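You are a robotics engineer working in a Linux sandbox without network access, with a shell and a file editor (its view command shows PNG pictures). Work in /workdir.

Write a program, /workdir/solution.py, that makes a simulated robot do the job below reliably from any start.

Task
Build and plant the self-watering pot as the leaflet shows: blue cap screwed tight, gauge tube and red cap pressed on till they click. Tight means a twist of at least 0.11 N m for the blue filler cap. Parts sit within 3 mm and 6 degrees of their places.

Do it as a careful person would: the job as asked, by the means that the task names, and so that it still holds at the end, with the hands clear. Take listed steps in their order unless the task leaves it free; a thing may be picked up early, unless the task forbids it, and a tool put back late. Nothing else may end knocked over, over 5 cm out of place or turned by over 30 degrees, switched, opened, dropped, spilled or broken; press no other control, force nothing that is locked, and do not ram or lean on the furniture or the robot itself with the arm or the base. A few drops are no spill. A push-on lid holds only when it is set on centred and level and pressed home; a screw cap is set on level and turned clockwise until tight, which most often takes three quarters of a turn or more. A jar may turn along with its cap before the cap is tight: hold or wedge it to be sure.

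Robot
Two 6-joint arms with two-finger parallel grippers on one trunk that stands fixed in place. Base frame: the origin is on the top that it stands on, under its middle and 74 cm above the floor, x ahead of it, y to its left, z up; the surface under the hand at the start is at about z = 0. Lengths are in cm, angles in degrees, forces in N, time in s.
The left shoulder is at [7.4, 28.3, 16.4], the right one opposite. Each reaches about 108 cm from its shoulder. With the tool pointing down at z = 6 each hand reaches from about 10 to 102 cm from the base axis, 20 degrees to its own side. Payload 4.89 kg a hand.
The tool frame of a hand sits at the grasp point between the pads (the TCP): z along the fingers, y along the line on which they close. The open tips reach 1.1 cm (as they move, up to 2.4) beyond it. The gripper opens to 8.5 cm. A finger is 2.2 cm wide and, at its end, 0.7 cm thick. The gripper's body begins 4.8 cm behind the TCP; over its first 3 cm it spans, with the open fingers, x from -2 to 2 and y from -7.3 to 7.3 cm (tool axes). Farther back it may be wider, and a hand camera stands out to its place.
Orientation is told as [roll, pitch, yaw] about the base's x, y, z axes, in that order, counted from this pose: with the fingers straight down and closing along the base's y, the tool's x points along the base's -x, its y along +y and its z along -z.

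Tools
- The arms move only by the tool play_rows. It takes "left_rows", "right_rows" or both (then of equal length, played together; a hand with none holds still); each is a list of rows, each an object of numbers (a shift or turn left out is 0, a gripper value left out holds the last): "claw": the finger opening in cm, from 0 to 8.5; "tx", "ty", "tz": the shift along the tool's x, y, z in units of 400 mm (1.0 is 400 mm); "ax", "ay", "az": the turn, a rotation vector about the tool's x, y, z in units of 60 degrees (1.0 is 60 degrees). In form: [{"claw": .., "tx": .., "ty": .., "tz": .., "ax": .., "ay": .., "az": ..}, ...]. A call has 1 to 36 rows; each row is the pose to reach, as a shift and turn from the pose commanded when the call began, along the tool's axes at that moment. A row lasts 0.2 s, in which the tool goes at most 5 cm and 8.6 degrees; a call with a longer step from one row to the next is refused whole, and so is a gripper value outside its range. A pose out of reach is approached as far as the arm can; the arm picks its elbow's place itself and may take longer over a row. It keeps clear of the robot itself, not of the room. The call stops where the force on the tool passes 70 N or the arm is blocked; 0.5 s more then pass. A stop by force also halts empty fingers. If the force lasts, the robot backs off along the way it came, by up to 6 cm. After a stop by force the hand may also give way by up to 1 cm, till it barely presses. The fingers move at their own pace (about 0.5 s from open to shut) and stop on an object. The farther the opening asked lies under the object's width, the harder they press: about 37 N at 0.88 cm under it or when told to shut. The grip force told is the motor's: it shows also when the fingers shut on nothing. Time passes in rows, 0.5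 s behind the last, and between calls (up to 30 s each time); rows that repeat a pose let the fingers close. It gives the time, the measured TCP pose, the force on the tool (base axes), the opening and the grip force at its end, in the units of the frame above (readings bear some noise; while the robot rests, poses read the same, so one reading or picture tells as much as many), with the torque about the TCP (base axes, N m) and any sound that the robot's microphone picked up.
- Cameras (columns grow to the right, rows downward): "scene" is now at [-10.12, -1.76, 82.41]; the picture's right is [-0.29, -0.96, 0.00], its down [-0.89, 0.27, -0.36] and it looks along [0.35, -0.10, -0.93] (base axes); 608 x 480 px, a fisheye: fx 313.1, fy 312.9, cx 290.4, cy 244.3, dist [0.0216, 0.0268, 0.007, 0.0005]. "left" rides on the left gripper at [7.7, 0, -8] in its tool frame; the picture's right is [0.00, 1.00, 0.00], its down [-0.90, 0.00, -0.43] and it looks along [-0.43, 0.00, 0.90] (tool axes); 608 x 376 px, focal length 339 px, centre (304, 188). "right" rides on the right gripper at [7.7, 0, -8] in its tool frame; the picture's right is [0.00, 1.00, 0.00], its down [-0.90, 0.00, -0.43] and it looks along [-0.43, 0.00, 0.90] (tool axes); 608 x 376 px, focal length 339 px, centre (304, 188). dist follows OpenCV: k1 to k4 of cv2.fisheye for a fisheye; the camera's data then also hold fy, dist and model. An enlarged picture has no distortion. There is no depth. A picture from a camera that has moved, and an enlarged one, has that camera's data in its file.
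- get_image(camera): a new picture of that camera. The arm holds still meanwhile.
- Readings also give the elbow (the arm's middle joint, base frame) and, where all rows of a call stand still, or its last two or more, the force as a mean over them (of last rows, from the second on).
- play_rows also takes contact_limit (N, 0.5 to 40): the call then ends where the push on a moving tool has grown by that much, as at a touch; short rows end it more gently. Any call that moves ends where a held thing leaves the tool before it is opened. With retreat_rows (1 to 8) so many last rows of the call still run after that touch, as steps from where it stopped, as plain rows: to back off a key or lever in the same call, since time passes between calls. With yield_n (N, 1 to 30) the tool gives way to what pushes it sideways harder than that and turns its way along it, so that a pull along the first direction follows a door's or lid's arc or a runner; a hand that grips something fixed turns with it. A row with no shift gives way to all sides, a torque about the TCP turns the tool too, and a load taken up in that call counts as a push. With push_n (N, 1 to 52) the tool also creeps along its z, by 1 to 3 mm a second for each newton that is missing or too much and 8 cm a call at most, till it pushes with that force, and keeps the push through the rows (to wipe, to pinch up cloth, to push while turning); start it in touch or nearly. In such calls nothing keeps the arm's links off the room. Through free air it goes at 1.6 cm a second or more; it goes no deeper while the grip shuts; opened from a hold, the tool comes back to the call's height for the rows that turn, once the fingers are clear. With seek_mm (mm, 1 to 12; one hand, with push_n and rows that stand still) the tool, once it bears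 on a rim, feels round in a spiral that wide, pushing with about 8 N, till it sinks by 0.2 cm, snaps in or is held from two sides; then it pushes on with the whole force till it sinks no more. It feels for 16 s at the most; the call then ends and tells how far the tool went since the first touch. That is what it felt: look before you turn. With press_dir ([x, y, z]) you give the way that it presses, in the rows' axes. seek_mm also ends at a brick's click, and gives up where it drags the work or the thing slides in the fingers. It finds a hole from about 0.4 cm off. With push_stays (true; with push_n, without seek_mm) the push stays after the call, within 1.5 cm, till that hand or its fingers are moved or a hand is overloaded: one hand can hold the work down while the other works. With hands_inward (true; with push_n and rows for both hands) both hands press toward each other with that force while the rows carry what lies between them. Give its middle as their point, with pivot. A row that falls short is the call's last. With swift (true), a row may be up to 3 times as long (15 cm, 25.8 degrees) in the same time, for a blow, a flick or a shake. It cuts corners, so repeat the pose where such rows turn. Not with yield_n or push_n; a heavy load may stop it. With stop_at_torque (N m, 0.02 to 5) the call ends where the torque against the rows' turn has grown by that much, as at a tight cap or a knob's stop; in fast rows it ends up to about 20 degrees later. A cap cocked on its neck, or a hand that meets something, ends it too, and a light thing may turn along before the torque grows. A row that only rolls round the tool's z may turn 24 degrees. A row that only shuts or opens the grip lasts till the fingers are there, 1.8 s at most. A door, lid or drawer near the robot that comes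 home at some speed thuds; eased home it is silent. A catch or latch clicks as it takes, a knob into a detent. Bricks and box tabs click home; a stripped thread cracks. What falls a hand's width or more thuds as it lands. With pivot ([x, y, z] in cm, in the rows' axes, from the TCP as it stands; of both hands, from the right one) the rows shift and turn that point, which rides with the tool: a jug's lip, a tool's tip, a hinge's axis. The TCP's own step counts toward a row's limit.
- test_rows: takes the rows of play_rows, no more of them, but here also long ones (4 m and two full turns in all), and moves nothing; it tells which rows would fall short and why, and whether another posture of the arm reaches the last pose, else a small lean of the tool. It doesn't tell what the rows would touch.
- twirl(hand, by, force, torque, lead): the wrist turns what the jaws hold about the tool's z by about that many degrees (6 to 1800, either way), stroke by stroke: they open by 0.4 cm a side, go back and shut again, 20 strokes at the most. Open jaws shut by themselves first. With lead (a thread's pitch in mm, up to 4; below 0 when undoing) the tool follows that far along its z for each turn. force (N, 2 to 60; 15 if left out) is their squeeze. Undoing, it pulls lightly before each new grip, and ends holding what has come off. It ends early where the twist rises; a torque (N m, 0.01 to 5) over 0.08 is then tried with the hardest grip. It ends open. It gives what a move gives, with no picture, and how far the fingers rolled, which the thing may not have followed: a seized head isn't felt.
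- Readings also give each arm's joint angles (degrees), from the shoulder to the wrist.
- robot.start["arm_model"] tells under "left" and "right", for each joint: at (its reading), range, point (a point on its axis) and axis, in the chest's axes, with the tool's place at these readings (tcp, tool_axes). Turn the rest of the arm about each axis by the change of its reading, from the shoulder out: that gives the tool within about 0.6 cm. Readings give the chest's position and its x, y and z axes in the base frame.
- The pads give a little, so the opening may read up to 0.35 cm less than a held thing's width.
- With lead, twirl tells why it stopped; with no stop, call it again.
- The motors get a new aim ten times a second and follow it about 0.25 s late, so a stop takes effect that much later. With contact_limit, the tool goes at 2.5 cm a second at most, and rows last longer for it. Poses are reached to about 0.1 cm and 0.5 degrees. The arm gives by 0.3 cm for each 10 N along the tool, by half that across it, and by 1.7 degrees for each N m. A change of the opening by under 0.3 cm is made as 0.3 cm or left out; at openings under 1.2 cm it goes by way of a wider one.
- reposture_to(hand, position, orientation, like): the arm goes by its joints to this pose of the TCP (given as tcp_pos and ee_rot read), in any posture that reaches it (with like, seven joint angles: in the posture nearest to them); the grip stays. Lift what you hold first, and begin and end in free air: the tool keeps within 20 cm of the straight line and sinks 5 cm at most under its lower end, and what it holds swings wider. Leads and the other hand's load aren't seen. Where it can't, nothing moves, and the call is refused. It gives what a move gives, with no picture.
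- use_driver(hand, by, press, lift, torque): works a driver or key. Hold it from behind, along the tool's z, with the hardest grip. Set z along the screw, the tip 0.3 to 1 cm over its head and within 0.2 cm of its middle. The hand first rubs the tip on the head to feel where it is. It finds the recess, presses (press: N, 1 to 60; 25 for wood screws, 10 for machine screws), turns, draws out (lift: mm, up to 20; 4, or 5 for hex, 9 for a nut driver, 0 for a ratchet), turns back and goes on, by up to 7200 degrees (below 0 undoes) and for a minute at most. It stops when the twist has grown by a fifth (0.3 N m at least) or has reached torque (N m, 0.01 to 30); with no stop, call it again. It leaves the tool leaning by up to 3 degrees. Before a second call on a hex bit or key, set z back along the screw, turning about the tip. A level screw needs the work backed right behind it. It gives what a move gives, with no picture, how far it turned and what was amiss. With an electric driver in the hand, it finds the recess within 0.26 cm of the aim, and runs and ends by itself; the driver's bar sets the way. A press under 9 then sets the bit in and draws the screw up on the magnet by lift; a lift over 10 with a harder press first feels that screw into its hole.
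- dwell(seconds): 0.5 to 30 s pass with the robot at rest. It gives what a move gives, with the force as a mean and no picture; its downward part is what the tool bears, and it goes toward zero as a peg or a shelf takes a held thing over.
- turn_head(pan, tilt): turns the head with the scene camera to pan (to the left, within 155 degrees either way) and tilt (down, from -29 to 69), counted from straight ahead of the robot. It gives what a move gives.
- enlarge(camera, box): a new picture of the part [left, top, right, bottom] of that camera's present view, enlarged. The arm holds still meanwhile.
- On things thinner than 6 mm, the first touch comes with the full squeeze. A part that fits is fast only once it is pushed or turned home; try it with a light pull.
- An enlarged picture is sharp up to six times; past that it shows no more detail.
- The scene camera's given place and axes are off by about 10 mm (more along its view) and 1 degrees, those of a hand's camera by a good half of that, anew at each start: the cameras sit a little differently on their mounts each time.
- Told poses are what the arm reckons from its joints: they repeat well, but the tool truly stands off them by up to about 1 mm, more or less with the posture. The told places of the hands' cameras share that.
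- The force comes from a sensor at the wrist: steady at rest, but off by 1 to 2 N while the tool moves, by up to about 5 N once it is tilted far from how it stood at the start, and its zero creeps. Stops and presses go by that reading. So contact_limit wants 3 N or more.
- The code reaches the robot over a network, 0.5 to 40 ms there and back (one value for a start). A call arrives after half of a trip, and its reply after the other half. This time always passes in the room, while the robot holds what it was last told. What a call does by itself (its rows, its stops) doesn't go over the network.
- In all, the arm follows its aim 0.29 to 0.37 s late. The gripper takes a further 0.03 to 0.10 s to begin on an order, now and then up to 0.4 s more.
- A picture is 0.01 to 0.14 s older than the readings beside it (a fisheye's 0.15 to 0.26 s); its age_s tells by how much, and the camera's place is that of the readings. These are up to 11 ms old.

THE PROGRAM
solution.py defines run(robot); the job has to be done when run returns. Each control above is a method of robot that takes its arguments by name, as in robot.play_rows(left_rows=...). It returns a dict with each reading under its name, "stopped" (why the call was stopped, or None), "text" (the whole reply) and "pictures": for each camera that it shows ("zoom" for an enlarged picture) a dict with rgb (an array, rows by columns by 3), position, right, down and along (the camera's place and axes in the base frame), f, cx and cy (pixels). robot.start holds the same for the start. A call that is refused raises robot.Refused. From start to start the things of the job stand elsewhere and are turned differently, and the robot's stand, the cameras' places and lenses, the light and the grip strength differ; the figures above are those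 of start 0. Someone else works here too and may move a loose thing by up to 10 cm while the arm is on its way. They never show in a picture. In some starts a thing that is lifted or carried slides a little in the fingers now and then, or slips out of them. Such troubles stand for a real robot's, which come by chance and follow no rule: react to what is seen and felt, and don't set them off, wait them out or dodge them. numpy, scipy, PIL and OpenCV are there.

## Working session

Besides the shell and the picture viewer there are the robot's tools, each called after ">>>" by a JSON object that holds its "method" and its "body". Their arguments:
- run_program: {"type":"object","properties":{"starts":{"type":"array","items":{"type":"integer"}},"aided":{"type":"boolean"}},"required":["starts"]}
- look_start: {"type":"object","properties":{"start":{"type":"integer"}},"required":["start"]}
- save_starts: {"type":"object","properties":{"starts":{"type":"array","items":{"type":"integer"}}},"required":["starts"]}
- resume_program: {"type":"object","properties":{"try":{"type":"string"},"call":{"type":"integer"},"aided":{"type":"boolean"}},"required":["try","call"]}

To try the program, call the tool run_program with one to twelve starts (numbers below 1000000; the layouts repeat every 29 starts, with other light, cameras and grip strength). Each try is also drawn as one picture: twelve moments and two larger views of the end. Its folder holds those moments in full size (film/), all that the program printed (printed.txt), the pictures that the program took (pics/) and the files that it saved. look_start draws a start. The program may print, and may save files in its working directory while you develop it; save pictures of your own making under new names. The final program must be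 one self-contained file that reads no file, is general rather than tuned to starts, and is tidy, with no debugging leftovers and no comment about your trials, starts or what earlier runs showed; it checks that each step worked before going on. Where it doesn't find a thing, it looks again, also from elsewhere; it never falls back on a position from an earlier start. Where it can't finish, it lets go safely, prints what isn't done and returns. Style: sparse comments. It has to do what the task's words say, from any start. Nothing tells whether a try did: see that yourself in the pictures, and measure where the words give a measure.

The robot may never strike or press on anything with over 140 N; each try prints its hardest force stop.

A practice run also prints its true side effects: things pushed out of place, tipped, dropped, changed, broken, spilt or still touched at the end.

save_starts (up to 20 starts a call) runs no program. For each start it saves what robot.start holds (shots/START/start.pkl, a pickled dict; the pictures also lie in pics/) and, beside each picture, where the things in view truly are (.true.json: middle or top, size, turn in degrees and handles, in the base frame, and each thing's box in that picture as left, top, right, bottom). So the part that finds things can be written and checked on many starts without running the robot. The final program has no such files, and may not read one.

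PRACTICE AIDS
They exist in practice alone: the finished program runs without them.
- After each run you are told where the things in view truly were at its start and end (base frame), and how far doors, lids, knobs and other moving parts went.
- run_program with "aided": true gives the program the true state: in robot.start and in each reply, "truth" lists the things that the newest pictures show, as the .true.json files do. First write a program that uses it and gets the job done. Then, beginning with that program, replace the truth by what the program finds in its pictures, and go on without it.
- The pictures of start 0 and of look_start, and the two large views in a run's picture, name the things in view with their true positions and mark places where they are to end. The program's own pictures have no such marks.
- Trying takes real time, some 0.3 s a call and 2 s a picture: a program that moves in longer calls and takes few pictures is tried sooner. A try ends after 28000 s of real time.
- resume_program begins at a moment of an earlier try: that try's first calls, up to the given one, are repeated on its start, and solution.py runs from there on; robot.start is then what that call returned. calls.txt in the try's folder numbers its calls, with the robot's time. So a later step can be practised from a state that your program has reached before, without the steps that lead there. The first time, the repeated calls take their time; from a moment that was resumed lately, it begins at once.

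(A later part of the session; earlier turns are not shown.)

```bash
cd /workdir; cat src/d_view.py src/e_find.py
```

```text
# ---------------------------------------------------------------- pictures

class View:
    """One picture of a hand's camera with the pose that the tool had."""

    def __init__(self, picture, tool, mount, blockers=()):
        self.rgb, self.tool, self.pose, self.blockers = picture["rgb"], tool, tool @ mount, list(blockers)
        self.f, self.centre = picture["f"], np.array([picture["cx"], picture["cy"]]) - 0.5
        self.size = np.array(self.rgb.shape[1::-1])
        self.slopes = {}

    def project(self, X):
        c = apply(inv(self.pose), X)
        return self.centre + self.f * c[..., :2] / np.maximum(c[..., 2:], 1e-3)

    def ray(self, uv):
        d = (np.asarray(uv, float) - self.centre) / self.f
        return unit(np.concatenate([d, np.ones_like(d[..., :1])], -1)) @ self.pose[:3, :3].T

    def on_plane(self, uv, z):
        d, start = self.ray(uv), self.pose[:3, 3]
        return start + d * (z - start[2]) / np.minimum(d[..., 2:], -1e-3)

    def shows(self, X, others=(), margin=4):
        uv = self.project(X)
        seen = ((uv > margin) & (uv < self.size - 1 - margin)).all(-1)
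        for shape, T in [*others, *((shape, self.tool @ held) for shape, held in self.blockers)]:
            seen[seen] = ~shape.hides(apply(inv(T), X[seen]), apply(inv(T), self.pose[:3, 3]))
        return seen

    def painted(self, shape, T, others=()):
        """How well the picture has the shape's colour where the shape would show, from 0 to 1."""
        X = apply(T, shape.painted(apply(inv(T), self.pose[:3, 3]))) if shape.paint else np.zeros((0, 3))
        X = X[self.shows(X, others)]
        return float(likeness(sample(self.rgb, self.project(X)[None]), shape.paint[0]).mean()) if len(X) else 1.0

    def slope(self, blur):
        """Image gradients, scaled so that a sharp step reads as its relative contrast."""
        blur = round(1.4 ** round(np.log(blur) / np.log(1.4)), 2)
        if blur not in self.slopes:
            smooth = cv2.GaussianBlur(np.log(self.rgb.astype(np.float32) + 30), (0, 0), blur)
            gain = 2.5 * np.hypot(blur, 0.9) / 8
            self.slopes[blur] = [cv2.Sobel(smooth, -1, i, 1 - i, scale=gain) for i in (1, 0)]
        return self.slopes[blur]


def sample(image, uv):
    uv = uv.astype(np.float32)
    return cv2.remap(image, uv[..., 0], uv[..., 1], cv2.INTER_LINEAR, borderMode=cv2.BORDER_REPLICATE)


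def tint(rgb):
    """Redness and blueness against green, and brightness, all on a log scale."""
    r, g, b = np.moveaxis(np.log(rgb.astype(np.float32) + 12), -1, 0)
    return np.stack([r - g, b - g, (r + g + b) / 3], -1)


def likeness(rgb, colour):
    spread = 0.1 + 0.22 * np.hypot(*colour[:2])
    return np.exp(-0.5 * (((tint(rgb) - colour) / (spread, spread, 0.55)) ** 2).sum(-1)).astype(np.float32)


class Probe:
    """The picture's edges that lie across a shape's edges, within reach of where the shape is thought to be."""
    HALF = 24

    def __init__(self, view, shape, T, reach, others=()):
        camera = view.pose[:3, 3]
        local, along = shape.edges(apply(inv(T), camera))
        X, along = apply(T, local), along @ T[:3, :3].T
        seen = view.shows(X, [*others, *[(shape, T)] * (not shape.clear)]) & (np.abs((unit(X - camera) * along).sum(1)) < 0.97)
        self.view, self.local, self.points = view, local[seen], X[seen]
        X, along = X[seen], along[seen]
        self.across = unit(np.cross(X - camera, along))
        self.pixel = float(np.linalg.norm(apply(T, shape.points.mean(0)) - camera) / view.f)
        self.step = max(reach / self.HALF, 0.4 * self.pixel)
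        self.strength = self.offset = np.zeros((len(X), 2 * self.HALF + 1))
        if len(X):
            self.scan(view, X, along)

    def scan(self, view, X, along):
        offsets = np.arange(-self.HALF, self.HALF + 1) * self.step
        uv = view.project(X[:, None] + self.across[:, None] * offsets[:, None])
        t = unit(view.project(X + 0.01 * along) - view.project(X))[:, None].astype(np.float32)
        gx, gy = (sample(g, uv) for g in view.slope(max(1.0, 0.8 * self.step / self.pixel)))
        normal = np.linalg.norm(gx * t[..., 1:] - gy * t[..., :1], axis=-1)
        tangent = np.linalg.norm(gx * t[..., :1] + gy * t[..., 1:], axis=-1)
        before, after = np.roll(normal, 1, 1), np.roll(normal, -1, 1)
        peak = (normal > before) & (normal >= after) & ((uv > 2) & (uv < view.size - 3)).all(-1)
        peak[:, [0, -1]] = False
        clean = np.maximum(normal - 1.5 * tangent, 0)
        self.strength = peak * clean ** 2 / (clean ** 2 + 0.07 ** 2)
        self.offset = offsets + self.step * 0.5 * (before - after) / np.minimum(before - 2 * normal + after, -1e-9)

    def lever(self, origin):
        """How a shift and a turn about origin move each edge across itself."""
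        return np.c_[self.across, np.radians(np.cross(self.points - origin, self.across))]

    def nearest(self, expected, width):
        """The best edge near each expected offset, and the trust in it."""
        trust = self.strength * np.exp(-0.5 * ((self.offset - expected[:, None]) / width) ** 2)
        best = trust.argmax(1)[:, None]
        return np.take_along_axis(self.offset, best, 1)[:, 0], np.take_along_axis(trust, best, 1)[:, 0]

    def merit(self, expected, width):
        cells = max(width / self.step, 0.7)
        field = np.minimum(gaussian_filter1d(self.strength, cells, 1, mode="constant") * cells * 2.5, 1)
        field = np.pad(field - 0.5 * field.mean(1, keepdims=True), ((0, 0), (1, 1)))
        index = np.clip(np.rint(expected / self.step).astype(int) + self.HALF + 1, 0, field.shape[1] - 1)
        return np.take_along_axis(field, index, 1).sum(0)


def settle(probes, levers, leeway, pull, widths):
    """Least squares on the nearest edges; leeway is each unknown's spread about pull."""
    d = np.zeros(len(leeway))
    for width in widths:
        H, g = np.eye(len(d)), pull / np.maximum(leeway, 1e-9)
        for probe, J in zip(probes, levers):
            spread = max(width, 0.9 * probe.pixel)
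            offset, trust = probe.nearest(J @ d, spread)
            weighted = (J * leeway).T * trust / (3 * spread) ** 2
            H, g = H + weighted @ (J * leeway), g + weighted @ offset
        d = np.linalg.solve(H, g) * leeway
    return d


def hunt(probes, levers, leeway, reach):
    """Random search for the shift and turn that lay the most edges on edges."""
    random = np.random.default_rng(0)
    best, spread = np.zeros((1, len(leeway))), 1.0
    for width, count in ((reach / 10, 2500), (reach / 16, 1000), (reach / 24, 1000)):
        tries = best[random.integers(len(best), size=count)] + spread * random.normal(size=(count, len(leeway)))
        tries = np.vstack([best, tries]) * (leeway > 0)
        merit = sum(p.merit(J @ (tries * leeway).T, width) for p, J in zip(probes, levers))
        merit = merit / max(1, sum(len(J) for J in levers)) - 0.003 * (tries ** 2).sum(1)
        best, spread = tries[np.argsort(-merit)[:25]], spread * 0.3
    return best[0] * leeway


def fit(shape, T, views, leeway, reach=0.5, others=(), pivot=(0, 0, 0), axes=np.eye(3)):
    """The pose near T that suits the views, and the share of edges found there.

    leeway is the expected error of T: three shifts along these axes and three turns about them at pivot.
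    """
    leeway, total = np.array(leeway, float), np.zeros(6)
    T = T @ pose(pivot)
    axes = np.kron(np.eye(2), axes)
    for i, span in enumerate([reach] * (reach > 0.15) + [min(reach, 0.25), 0.1]):
        probes = [Probe(view, shape, T @ inv(pose(pivot)), span, others) for view in views]
        levers = [p.lever(T[:3, 3]) @ axes for p in probes]
        if i == 0 and reach > 0.15:
            d = hunt(probes, levers, leeway, span)
        else:
            d = settle(probes, levers, leeway, -total, span * np.array([0.3, 0.25, 0.2, 0.15, 0.15, 0.15]))
        T, total = nudged(T, axes @ d), total + d
    found = [p.nearest(J @ d, max(0.025, 1.2 * p.pixel))[1] for p, J in zip(probes, levers)]
    count = sum(map(len, found))
    return T @ inv(pose(pivot)), float(sum(map(np.sum, found)) / max(count, 40))


# ---------------------------------------------------------------- finding things

class Plan:
    """A picture laid flat on level planes, to search it for shapes seen from above."""

    def __init__(self, view, cell):
        self.view, self.cell, self.layers = view, cell, {}
        corners = view.on_plane(np.array([[0, 0], [1, 0], [0, 1], [1, 1]]) * view.size, 0)[:, :2]
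        near = np.maximum(corners.min(0), TABLE[0])
        far = np.maximum(np.minimum(corners.max(0), TABLE[1]), near + 1)
        self.grid = np.stack(np.meshgrid(*(np.arange(a, b, cell) for a, b in zip(near, far))), -1)
        blur = max(0.5, 0.4 * cell * view.f / view.pose[2, 3])
        self.rgb = cv2.GaussianBlur(view.rgb.astype(np.float32), (0, 0), blur)

    def layer(self, z, kind):
        """At height z, the likeness to a colour, or the cosine or sine of twice the edges' angle."""
        if z not in self.layers:
            uv = self.view.project(np.dstack([self.grid, np.full(self.grid.shape[:2], z)]))
            rgb = sample(self.rgb, uv)
            gx, gy = (cv2.Sobel(np.log(rgb + 30), -1, i, 1 - i, scale=0.33) for i in (1, 0))
            xx, yy, xy = (gx * gx).sum(-1), (gy * gy).sum(-1), (gx * gy).sum(-1)
            weight = ((uv > 2) & (uv < self.view.size - 3)).all(-1) / (xx + yy + 0.15 ** 2)
            waves = [cv2.GaussianBlur((m * weight).astype(np.float32), (0, 0), 0.7) for m in (yy - xx, -2 * xy)]
            self.layers[z] = {"rgb": rgb, "cos": waves[0], "sin": waves[1]}
        layer = self.layers[z]
        if kind not in layer:
            layer[kind] = likeness(layer["rgb"], kind)
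        return layer[kind]

    def mean(self, X, weights, kind):
        """The weighted mean of a layer over the points X, for every shift of them."""
        heights = np.round(X[:, 2].max() - np.round(X[:, 2].max() - X[:, 2]), 1)
        cells = np.rint(X[:, :2] / self.cell).astype(int)
        half, total = np.abs(cells).max(), 0
        for z in np.unique(heights):
            kernel = np.zeros((2 * half + 1,) * 2, np.float32)
            np.add.at(kernel, tuple(cells[heights == z].T[::-1] + half), weights[heights == z] / len(X))
            total = total + cv2.filter2D(self.layer(z, kind), -1, kernel, borderType=cv2.BORDER_CONSTANT)
        return total

    def search(self, shape, rest, yaws=(0,), count=4, apart=1.0):
        """The likeliest poses, with their scores, of a shape that lies as rest does, turned by one of the yaws."""
        above = apply(inv(rest), 1e3 * UP)
        local, along = shape.edges(above)
        along = along @ rest[:3, :3].T
        seen = (shape.clear | ~shape.hides(local, above)) & (np.abs(along[:, 2]) < 0.7)
        local, double = local[seen], 2 * np.arctan2(along[seen, 1], along[seen, 0])
        patch = shape.painted(above) if shape.paint else ()
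        best, which = np.full(self.grid.shape[:2], -1.0), np.zeros(self.grid.shape[:2])
        for yaw in yaws:
            T, phase = flat(0, 0, 0, yaw) @ rest, double + 2 * np.radians(yaw)
            score = self.mean(apply(T, local), np.cos(phase), "cos") + self.mean(apply(T, local), np.sin(phase), "sin")
            if len(patch):
                score = score * self.mean(apply(T, patch), np.ones(len(patch)), shape.paint[0])
            which[score > best] = yaw
            best = np.maximum(best, score)
        found = []
        for _ in range(count):
            row, column = np.unravel_index(best.argmax(), best.shape)
            found.append((float(best[row, column]), flat(*self.grid[row, column], 0, which[row, column]) @ rest))
            cv2.circle(best, (int(column), int(row)), int(apart / self.cell), -1, -1)
        return found


def tank_in(view, yaws=range(0, 180, 3), heights=(0,), inside=(SOCKETS, np.eye(4))):
    """The tank's pose and the quality of the fit; what is inside tells its ends apart."""
    loose, plan = np.array([0.3, 0.3, 0.3, 0.7, 0.7, 1.5]), Plan(view, 0.25)
    yaw = heading(plan.search(TANK, np.eye(4), yaws, 1)[0][1][:3, 0])
    starts = [plan.search(TANK, flat(0, 0, z), yaw + np.arange(-3, 4, 1.5), 1)[0][1] for z in heights]
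    T = max((fit(TANK, T, [view], loose, 0.7) for T in starts), key=lambda found: found[1])[0]
    shape, within = inside
    T = max((T, T @ flat(0, 0, 0, 180)), key=lambda way: fit(shape, way @ within, [view], (0.1, 0.1, 0, 0, 0, 0), 0.3)[1])
    return fit(TANK, T, [view], loose / 2, 0.15, [(shape, T @ within)])


def level(T, z=None):
    """The upright pose nearest to T."""
    return flat(*T[:2, 3], T[2, 3] if z is None else z, heading(T[:3, 0]))


def camera_error(views, tanks):
    """How a camera truly sits on its mount, where the tank stands, and the misfit, from the tank's pose in each view."""
    marks = np.array([a for a, _ in rectangle(8.3, 5, TANK_RIM)] + [(*POT_AT, 1.7), (*GAUGE_AT, 1.8)])
    seen = [apply(inv(view.pose) @ tank, marks) for view, tank in zip(views, tanks)]

    def unpack(x):
        return pose(x[:3], turn(x[3:6])), nudged(level(tanks[0], 0), np.r_[x[6:8], 0, 0, 0, x[8]])

    def misfit(x):
        error, T = unpack(x)
        expected = [apply(inv(view.pose @ error) @ T, marks) for view in views]
        return np.ravel([(a[:, :2] / a[:, 2:] - b[:, :2] / b[:, 2:]) * b[:, 2:] for a, b in zip(expected, seen)])

    solved = least_squares(lambda x: np.r_[misfit(x), 0.03 * x[:6]], np.zeros(9))
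    return *unpack(solved.x), float(np.abs(misfit(solved.x)).max())
```

```bash
cd /workdir; cat src/f_arm.py src/g_scene.py
```

```text
# ---------------------------------------------------------------- arms

WRIST, WRIST_RADIUS = (0, 0, -24.2), 24.3


def aimed(yaw, direction=-UP):
    """The tool's axes: fingers down at this yaw, then swung to point along direction."""
    return swing(-UP, direction) @ turn(yaw * UP) @ FINGERS_DOWN


def yaw_of(R):
    return heading(-(swing(R[:, 2], -UP) @ R)[:, 0])


class Arm:
    """One arm with its gripper and its camera."""

    def __init__(self, rig, name):
        self.rig, self.name = rig, name
        start = rig.robot.start
        model = start["arm_model"][name]
        joints = np.array(model["point"]) + start["chest position"]
        self.base = joints[0, :2]
        self.side = float(np.sign(self.base[1]))
        self.offset = abs((np.array(model["tcp"]) - model["point"][0]) @ model["axis"][1])
        self.lens = start["pictures"][name]
        axes = np.array([self.lens["right"], self.lens["down"], self.lens["along"]], float).T
        self.mount = inv(self.tool) @ pose(self.lens["position"], Rotation.from_matrix(axes).as_matrix())
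        self.load, self.failed, self.short = [], [], np.zeros(3)

    def reading(self, what):
        return self.rig.readings[f"{self.name}_{what}"]

    @property
    def tool(self):
        R = Rotation.from_euler("xyz", self.reading("ee_rot"), degrees=True).as_matrix()
        return pose(self.reading("tcp_pos"), R @ FINGERS_DOWN)

    @property
    def width(self):
        return float(self.reading("width"))

    def wrist(self, T):
        """How far the wrist stands from the arm's base, and the heading of the arm's plane."""
        away = apply(T, WRIST)[:2] - self.base
        far = np.hypot(*away)
        return far, heading(away) + self.side * np.degrees(np.arcsin(min(1, self.offset / far)))

    def twist(self, T):
        """The roll of the last joint from the middle of its range."""
        return wrap(yaw_of(T[:3, :3]) - self.wrist(T)[1])

    def path(self, A, B, step=4.4, turn_step=8.0):
        """Poses from A to B that ease in and out, within the wrist's range and round the arm's own base."""
        a, b = (self.wrist(T)[1] + self.twist(T) for T in (A, B))
        nearest = min(WRIST_RADIUS, self.wrist(A)[0], self.wrist(B)[0])

        def at(s):
            T = pose(A[:3, 3] + s * (B[:3, 3] - A[:3, 3]), aimed(a + s * (b - a), A[:3, 2] + s * (B[:3, 2] - A[:3, 2])))
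            outward = unit((*(apply(T, WRIST)[:2] - self.base), 0))
            return shifted(T, outward * max(0, nearest - self.wrist(T)[0]))

        shares = np.linspace(0, 1, 25)
        poses = [at(s) for s in shares]
        rows = np.cumsum([0] + [max(gap(P, Q) / step, turn_gap(P, Q) / turn_step, 1e-6) for P, Q in zip(poses, poses[1:])])
        n = int(np.ceil(rows[-1]))
        marks = np.arange(1, n + 1) if n < 3 else np.r_[0.4, np.arange(1, n), n - 0.45, n - 0.12, n]
        return [at(s) for s in np.interp(marks / n * rows[-1], rows, shares)]

    def rows(self, poses, claw=None):
        rows, back = [], inv(shifted(self.tool, self.short))
        for T in poses:
            step = back @ T
            values = np.r_[step[:3, 3] / 40, turn_vector(step[:3, :3]) / 60]
            rows.append(dict(zip(("tx", "ty", "tz", "ax", "ay", "az"), map(float, values))))
            if claw is not None:
                rows[-1]["claw"] = float(np.clip(claw, 0, 8.5))
        return {f"{self.name}_rows": rows}

    def play(self, poses, claw=None, **options):
        """Plays poses as rows. These count from the last aim, which the joints' friction leaves a little way off."""
        reply = self.rig.call("play_rows", **self.rows(poses, claw), **options)
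        short = (poses[-1] - self.tool)[:3, 3]
        self.short = 0.7 * short * (not reply["stopped"] and np.linalg.norm(short) < 0.15)
        return reply

    def move(self, goal, claw=None, step=4.4, **options):
        """Goes straight to goal and comes to rest; returns why it stopped short, or None."""
        for _ in range(6):
            poses = self.path(self.tool, goal, step)
            turned_far = [turn_gap(self.tool, T) > 165 for T in poses[:34]]
            leg = poses[:(turned_far + [True]).index(True)]
            stopped = self.play(leg + leg[-1:] * 2, claw, **options)["stopped"]
            if stopped or len(leg) == len(poses) and gap(self.tool, goal) < 0.3:
                return stopped
        return "out of reach"

    def go(self, goal, claw=None, **options):
        stopped = self.move(goal, claw, **options)
        if stopped:
            raise Trouble(f"the {self.name} hand did not get there ({stopped})")

    def push(self, depth, force):
        """Goes straight down till the push has grown by force, or by depth at the most; tells whether it has."""
        start = shifted(self.tool, self.short)
        poses = self.path(start, shifted(start, -depth * UP), max(0.12, depth / 30))
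        return bool(self.play(poses + poses[-1:] * 2, contact_limit=force)["stopped"])

    def grip(self, width):
        self.play([shifted(self.tool, self.short)] * 3, width)

    def reaches(self, T):
        """Tells whether the hand can come down to T, with a little to spare toward the arm's own base."""
        T = shifted(T, 0.6 * unit((*(self.base - T[:2, 3]), 0)))
        poses = self.path(self.tool, shifted(T, 14 * UP), 15, 25) + [shifted(T, z * UP) for z in range(11, -2, -3)]
        return "every row is in reach" in self.rig.call("test_rows", **self.rows(poses))["text"]

    def picture(self, around=None, radius=None):
        """The whole view, or the part of it enlarged that holds a ball of this radius."""
        if around is None:
            picture = self.rig.call("get_image", camera=self.name)["pictures"][self.name]
        else:
            lens = self.lens
            size = np.array(lens["rgb"].shape[1::-1])
            c = apply(inv(self.tool @ self.mount), around)
            half = size / 2 * np.clip(lens["f"] * radius * np.linalg.norm(c) / c[2] ** 2 / (size[1] / 2), 1 / 6, 1)
            middle = np.clip((lens["cx"], lens["cy"]) + lens["f"] * c[:2] / c[2], half, size - half)
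            box = [int(round(v)) for v in (*(middle - half), *(middle + half))]
            picture = self.rig.call("enlarge", camera=self.name, box=box)["pictures"]["zoom"]
        return View(picture, self.tool, self.mount, [(fingers(self.width), np.eye(4)), *self.load])

    def eyeing(self, X, distance, yaw, lean=25.0, aside=0.0):
        """The tool's pose that has X in mid-picture, or aside of it; at a lean of 25 the camera looks straight down."""
        R = turn(yaw * UP) @ turn((0, lean, 0)) @ FINGERS_DOWN
        return pose(X - R @ apply(self.mount, (aside, 0, distance)), R)


class Rig:
    """The robot with its latest readings."""

    def __init__(self, robot):
        self.robot, self.readings, self.clicked = robot, robot.start, False
        self.arms = [Arm(self, "left"), Arm(self, "right")]

    def call(self, name, **arguments):
        try:
            reply = getattr(self.robot, name)(**arguments)
        except self.robot.Refused as refusal:
            raise Trouble(f"{name} was refused ({refusal})") from refusal
        if "left_tcp_pos" in reply:
            self.readings = reply
        self.clicked |= bool(re.search("^heard:.*(snap|click)", reply["text"], re.MULTILINE))
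        return reply


# ---------------------------------------------------------------- what stands where

@dataclass(eq=False)
class Part:
    """A piece of the kit.

    It goes on its base at seat, through mouth, and passes a narrow place at each height of entries; set on
    properly, it rests no higher than slack. The jaws take it across width, between the heights of zone, and must
    not reach below lowest when they seat it. tilts are the ways it can lie once it has fallen over.
    """
    name: str
    shape: Shape
    base: object = None
    mouth: Shape = None
    seat: tuple = (0, 0, 0)
    entries: tuple = ()
    slack: float = 0.25
    width: float = 0.0
    zone: tuple = (0, 0)
    lowest: float = 0.0
    axis: tuple = (0, 0, 0)
    tilts: tuple = ()
    keyed: bool = False
    pose: np.ndarray = None
    placed: bool = False
    fast: bool = False

    @property
    def home(self):
        return self.base.pose @ pose(self.seat)

    @property
    def marks(self):
        """Points along the top of the mouth."""
        marks = self.mouth.points[self.mouth.points[:, 2] > self.mouth.points[:, 2].max() - 0.25]
        return apply(self.base.pose, marks[::1 + len(marks) // 40])

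    def near_home(self, T, height):
        away = T[:3, 3] - self.home[:3, 3]
        askew = angle(T[:3, 0], self.home[:3, 0]) if self.keyed else 0
        return np.hypot(*away[:2]) < 0.35 and abs(away[2]) < height and tilt_of(T) < 5.5 and askew < 5.5

    def spun(self, yaw):
        """A turn about the axis that the jaws close on."""
        return flat(*self.axis, yaw) @ inv(pose(self.axis))

    def rest(self, tilt):
        """How it lies at this tilt on a level floor, with its middle over the origin."""
        R = turn((0, tilt, 0))
        return pose(-np.r_[(R @ self.shape.ball[0])[:2], (self.shape.cloud @ R[2]).min()], R)


class Scene:
    """The parts and the furniture, as far as they have been seen."""

    def __init__(self):
        wick_socket, float_socket, pot_collar, gauge_collar, filler_collar, filler_neck = (
            Shape([lathe], spacing=0.06) for lathe in [*TANK_SOCKETS, *DECK_COLLARS, FILLER_NECK])
        tank = self.tank = Part("tank", TANK, placed=True)
        wick = Part("wick", WICK, tank, wick_socket, (*POT_AT, 0.8), (0.9,),
                    width=1.0, zone=(0.15, 2.65), lowest=1.25, tilts=(90,))
        bob = Part("float", FLOAT, tank, float_socket, (*GAUGE_AT, 0.8), (1.0,),
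                   width=0.33, zone=(2.6, 7.2), lowest=5.2, tilts=(92,))
        deck = self.deck = Part("deck", DECK, tank, TANK, (0, 0, DECK_TOP), (3.7, 1.0),
                                width=5.8, zone=(0, 1.1), lowest=0.2, axis=(*POT_AT, 0), keyed=True)
        strainer = Part("strainer", STRAINER, deck, filler_collar, (*FILLER_AT, -1.2), (2.4,),
                        width=2.16, zone=(2.4, 3.3), lowest=2.55, tilts=(83, 180))
        blue = self.blue = Part("blue cap", BLUE_CAP, deck, filler_neck, (*FILLER_AT, 0.15), (1.95,), slack=1.3,
                                width=2.98, zone=(0, 2.14), lowest=0.7, tilts=(90, 180))
        tube = self.tube = Part("gauge tube", TUBE, deck, gauge_collar, (*GAUGE_AT, 0), (3.2, 0.95), slack=0.4,
                                width=1.84, zone=(0, 4.88), lowest=2.6, tilts=(90,))
        red = self.red = Part("red cap", RED_CAP, tube, TUBE, (0, 0, 4.2), (0.8,), slack=0.4,
                              width=2.44, zone=(0, 1.2), lowest=0.2, tilts=(90, 180))
        pot = Part("inner pot", POT, deck, pot_collar, (*POT_AT, -1.95), (3.1,),
                   width=5.6, zone=(3.1, 4.3), lowest=3.3, tilts=(79, 180))
        plant = Part("plant", PLANT, pot, POT, (0, 0, 0.5), (3.8,),
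                     width=4.1, zone=(2.7, 4.85), lowest=4.0, tilts=(86, -86), keyed=True)
        self.parts = [wick, bob, deck, strainer, blue, tube, red, pot, plant]
        self.trays, self.holders = [], []

    @property
    def back(self):
        """Where the leaflet's foot stands, just behind the trays."""
        return max([T[0, 3] + 15.5 for T in self.trays], default=45)

    def things(self, *but, near=None):
        """Shapes and poses of what can hide or obstruct something."""
        things = self.holders + [(p.shape, p.pose) for p in [self.tank, *self.parts] if p.pose is not None and p not in but]
        return [(shape, T) for shape, T in things if near is None or gap(T, near) < shape.ball[1] + 14]

    def floor(self, X):
        """The height of the table, a tray or the tank's inside under each point."""
        floors = [(T, (14.4, 12.4), TRAY_FLOOR) for T in self.trays]
        if self.tank.pose is not None:
            floors.append((self.tank.pose, (8.2, 4.95), DECK_TOP if self.deck.placed else TANK_FLOOR))
        height = np.zeros(np.shape(X)[:-1])
        for T, half, z in floors:
            height = np.where((np.abs(apply(inv(T), X)[..., :2]) < half).all(-1), z, height)
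        return height

    def headroom(self, X):
        """The least height of points over the floor and over the leaflet, which leans back."""
        return float((X[..., 2] - np.maximum(self.floor(X), (X[..., 0] - self.back) * 1.4)).min())

    def skyline(self, *but):
        """The highest points of all things."""
        things = self.things(*but) + [(TRAY, T) for T in self.trays]
        return tops(np.vstack([apply(T, shape.cloud) for shape, T in things]))

    def free_spot(self, arm, part):
        """A place on a tray with much room around it, well within this arm's reach."""
        grid = np.array([(x, y, 0) for x in range(-10, 11, 2) for y in range(-8, 9, 2)])
        spots = np.vstack([apply(T, grid) for T in self.trays or [flat(32, 28 * arm.side, 0)]])
        skyline = self.skyline(part)[::5]
        away = np.linalg.norm(spots[:, None, :2] - skyline[:, :2], axis=2)
        room = np.minimum((away - 0.7 * skyline[:, 2]).min(1), away.min(1) - part.shape.ball[1])
        stretch = np.abs(np.linalg.norm(spots[:, :2] - arm.base, axis=1) - 34)
        best = spots[(np.minimum(room, 6) - 0.25 * stretch).argmax()]
        return flat(*best[:2], float(self.floor(best)))

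    def assembly(self):
        """The tank and the opaque parts on it as one shape."""
        placed = [(part.shape, apply(inv(self.tank.pose), part.pose[:3, 3]))
                  for part in [self.tank, *self.parts] if part.placed and not part.shape.clear]
        return Shape([(*(centre + at[:2]), outline + (0, at[2])) for shape, at in placed for centre, outline in shape.lathes],
                     [at + box for shape, at in placed for box in shape.boxes],
                     [at + line for shape, at in placed for line in shape.lines], spacing=0.25)

    def shift_assembly(self, motion):
        for part in [self.tank, *self.parts]:
            if part.placed:
                part.pose = level(motion @ part.pose)


def tops(X):
    X = X[np.argsort(-X[:, 2])]
    return X[np.unique(np.rint(X[:, 0] / 0.15) * 1e4 + np.rint(X[:, 1] / 0.15), return_index=True)[1]]


# ---------------------------------------------------------------- choosing a grasp

YAWS, MOST_LEAN = range(0, 360, 15), 66
PAD_POINTS = ((0, 0), (0.5, 0), (-0.5, 0), (0, 0.4), (0, 0.8), (0.8, 0), (-0.8, 0))


def corners(boxes):
    return np.array([[box[i, 0], side * box[j, 1], box[k, 2]]
                     for box in boxes for side in (1, -1) for i, j, k in np.ndindex(2, 2, 2)])


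def pad_corners(width):
    return np.array([(x, 0, tip_depth(width) - back) for x in (-1.1, 1.1) for back in (0, 3.8)])


def grasps(part, tilts, seating):
    """Poses of the tool in the part's axes that suit these tilts of it, each with a cost for how poorly it holds."""
    tip, found = tip_depth(part.width), []
    line = np.outer(np.arange(*part.zone, 0.02), UP)
    for lean in range(-176, 181, 8):
        R = turn((0, lean, 0)) @ FINGERS_DOWN
        for x, back in PAD_POINTS if all(abs(abs(lean) - tilt) < MOST_LEAN for tilt in tilts) else ():
            point = np.array([x, 0, tip - back])
            least = part.lowest - ((pad_corners(part.width) - point) @ R[2]).min()
            for height in least + np.array([0, 0.3, 0.7]) if seating else np.arange(part.zone[0], part.zone[1] + 0.3, 0.35):
                G = pose(height * UP - R @ point, R)
                touch = apply(inv(G), line)
                length = 0.02 * ((np.abs(touch[:, 0]) < 1.0) & (np.abs(touch[:, 2] - tip + 1.9) < 1.87)).sum()
                if length > 0.4 and (lean % 180 or not back):
                    found.append((seating * abs(lean) / 25 + 0.8 / length + abs(x), shifted(G, part.axis)))
    return sorted(found, key=lambda grasp: grasp[0])


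class Site:
    """The room around a part at one pose, for a hand that comes from above."""
    turns_along = True

    def __init__(self, scene, part, T):
        self.scene, self.part, self.pose = scene, part, T
        own = part.shape.cloud[np.hypot(*(part.shape.cloud - part.axis)[:, :2].T) > part.width / 2 + 0.03]
        X = np.vstack([scene.skyline(part), tops(apply(T, own[:len(own) * self.turns_along]))])
        self.cloud = X[np.hypot(*(X - apply(T, part.axis))[:, :2].T) < 22]

    def room(self, tool, spare=0.8):
        """How near the hand comes to anything while it closes from so much wider than the part."""
        both = np.array([hand_boxes(self.part.width), hand_boxes(min(8.5, self.part.width + spare))])
        boxes = np.stack([both[:, :, 0].min(0), both[:, :, 1].max(0)], 1)
        outline = apply(tool, corners(boxes))
        bottom, room = outline[:, 2].min(), min(1.0, 3 * self.scene.headroom(outline))
        if room <= 0:
            return 0.0
        X = self.cloud[self.cloud[:, 2] > bottom - 0.4]
        X = np.vstack([X, *(X[X[:, 2] - down > bottom] - down * UP for down in (0.7, 1.5, 3, 5))])
        X = apply(inv(tool), X)
        X[:, 1] = np.abs(X[:, 1])
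        for lo, hi in boxes:
            near = X[((X > lo - 1) & (X < hi + 1)).all(1)]
            outside = np.maximum(np.maximum(lo - near, near - hi), 0) * (1, 1, 3)
            room = min(room, np.linalg.norm(outside, axis=1).min(initial=1.0))
        return room

    def cost(self, arm, tool):
        lean, far = angle(tool[:3, 2], -UP), arm.wrist(tool)[0]
        if lean > MOST_LEAN + 4 or far < WRIST_RADIUS + min(2, lean / 8) or abs(arm.twist(tool)) > 160:
            return np.inf
        room = self.room(tool)
        if room < 0.08:
            return np.inf
        failed = sum(gap(tool, T) < 1.5 and angle(tool[:3, 0], T[:3, 0]) < 40 for T in arm.failed)
        return 0.3 / room - 0.3 + (lean / 45) ** 2 + (arm.twist(tool) / 200) ** 2 + 3 * failed

    def tools(self, G):
        """The tool's poses for a grasp, spun round the part."""
        return [self.pose @ self.part.spun(yaw) @ G for yaw in YAWS]

    def costs(self, arm, G):
        return np.array([self.cost(arm, tool) for tool in self.tools(G)])

    def best(self, arm, G):
        """The tool's best pose for a part that is held by G, or None."""
        tools, costs = self.tools(G), self.costs(arm, G)
        return next((tools[i] for i in costs.argsort()[:6] if costs[i] < np.inf and arm.reaches(tools[i])), None)


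class Seat(Site):
    """The room around a part's place in the assembly."""

    def __init__(self, scene, part):
        super().__init__(scene, part, part.home)

    def cost(self, arm, tool):
        """Adds a cost for how little of the mouth the camera sees with the part held over it."""
        cost = super().cost(arm, tool)
        if cost == np.inf:
            return cost
        rise, marks = (self.part.entries[0] + 2) * UP, self.part.marks
        camera = shifted(tool, rise) @ arm.mount
        ahead = apply(inv(camera), marks)
        seen = (np.abs(ahead[:, :2]) < ahead[:, 2:] * (0.85, 0.52)).all(1)
        for shape, T in [*self.scene.things(self.part, near=self.pose), (self.part.shape, shifted(self.pose, rise))]:
            seen[seen] = ~shape.hides(apply(inv(T), marks[seen]), apply(inv(T), camera[:3, 3]))
        return cost + 0.3 / (seen.mean() + 0.08) - 0.3

    def best(self, arm, G):
        if apply(G, pad_corners(self.part.width))[:, 2].min() < self.part.lowest - 0.2:
            return None
        if self.part.keyed:
            return self.pose @ G if arm.reaches(self.pose @ G) else None
        return super().best(arm, G)


class Clearing(Site):
    """A free place to set a part down at a tilt, turned any way."""
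    turns_along = False

    def __init__(self, scene, part, arm, tilt):
        self.spot = scene.free_spot(arm, part)
        super().__init__(scene, part, self.spot @ part.rest(tilt))

    def tools(self, G):
        ways = [inv(self.spot) @ self.pose @ self.part.spun(side - heading(G[:3, 1])) @ G for side in (90, -90)]
        return [self.spot @ flat(0, 0, 0, yaw) @ min(ways, key=lambda T: T[2, 2]) for yaw in YAWS]


def choose_grasp(arm, source, target):
    """The tool's pose in the part's axes that serves best to take it from source to target, or None."""
    part, seating, options = source.part, isinstance(target, Seat), []
    for poor, G in grasps(part, (tilt_of(source.pose), tilt_of(target.pose)), seating):
        if len(options) >= 45 or len(options) >= 9 and poor > min(cost for cost, _ in options):
            break
        costs = source.costs(arm, G)
        if np.isfinite(costs.min()):
            there = target.costs(arm, G)
            costs += there if seating and part.keyed else there.min()
            options += [(poor + costs[i], part.spun(YAWS[i]) @ G) for i in costs.argsort()[:3] if costs[i] < np.inf]
    for _, G in sorted(options, key=lambda option: option[0]):
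        if arm.reaches(source.pose @ G) and target.best(arm, G) is not None:
            return G
    return None
```

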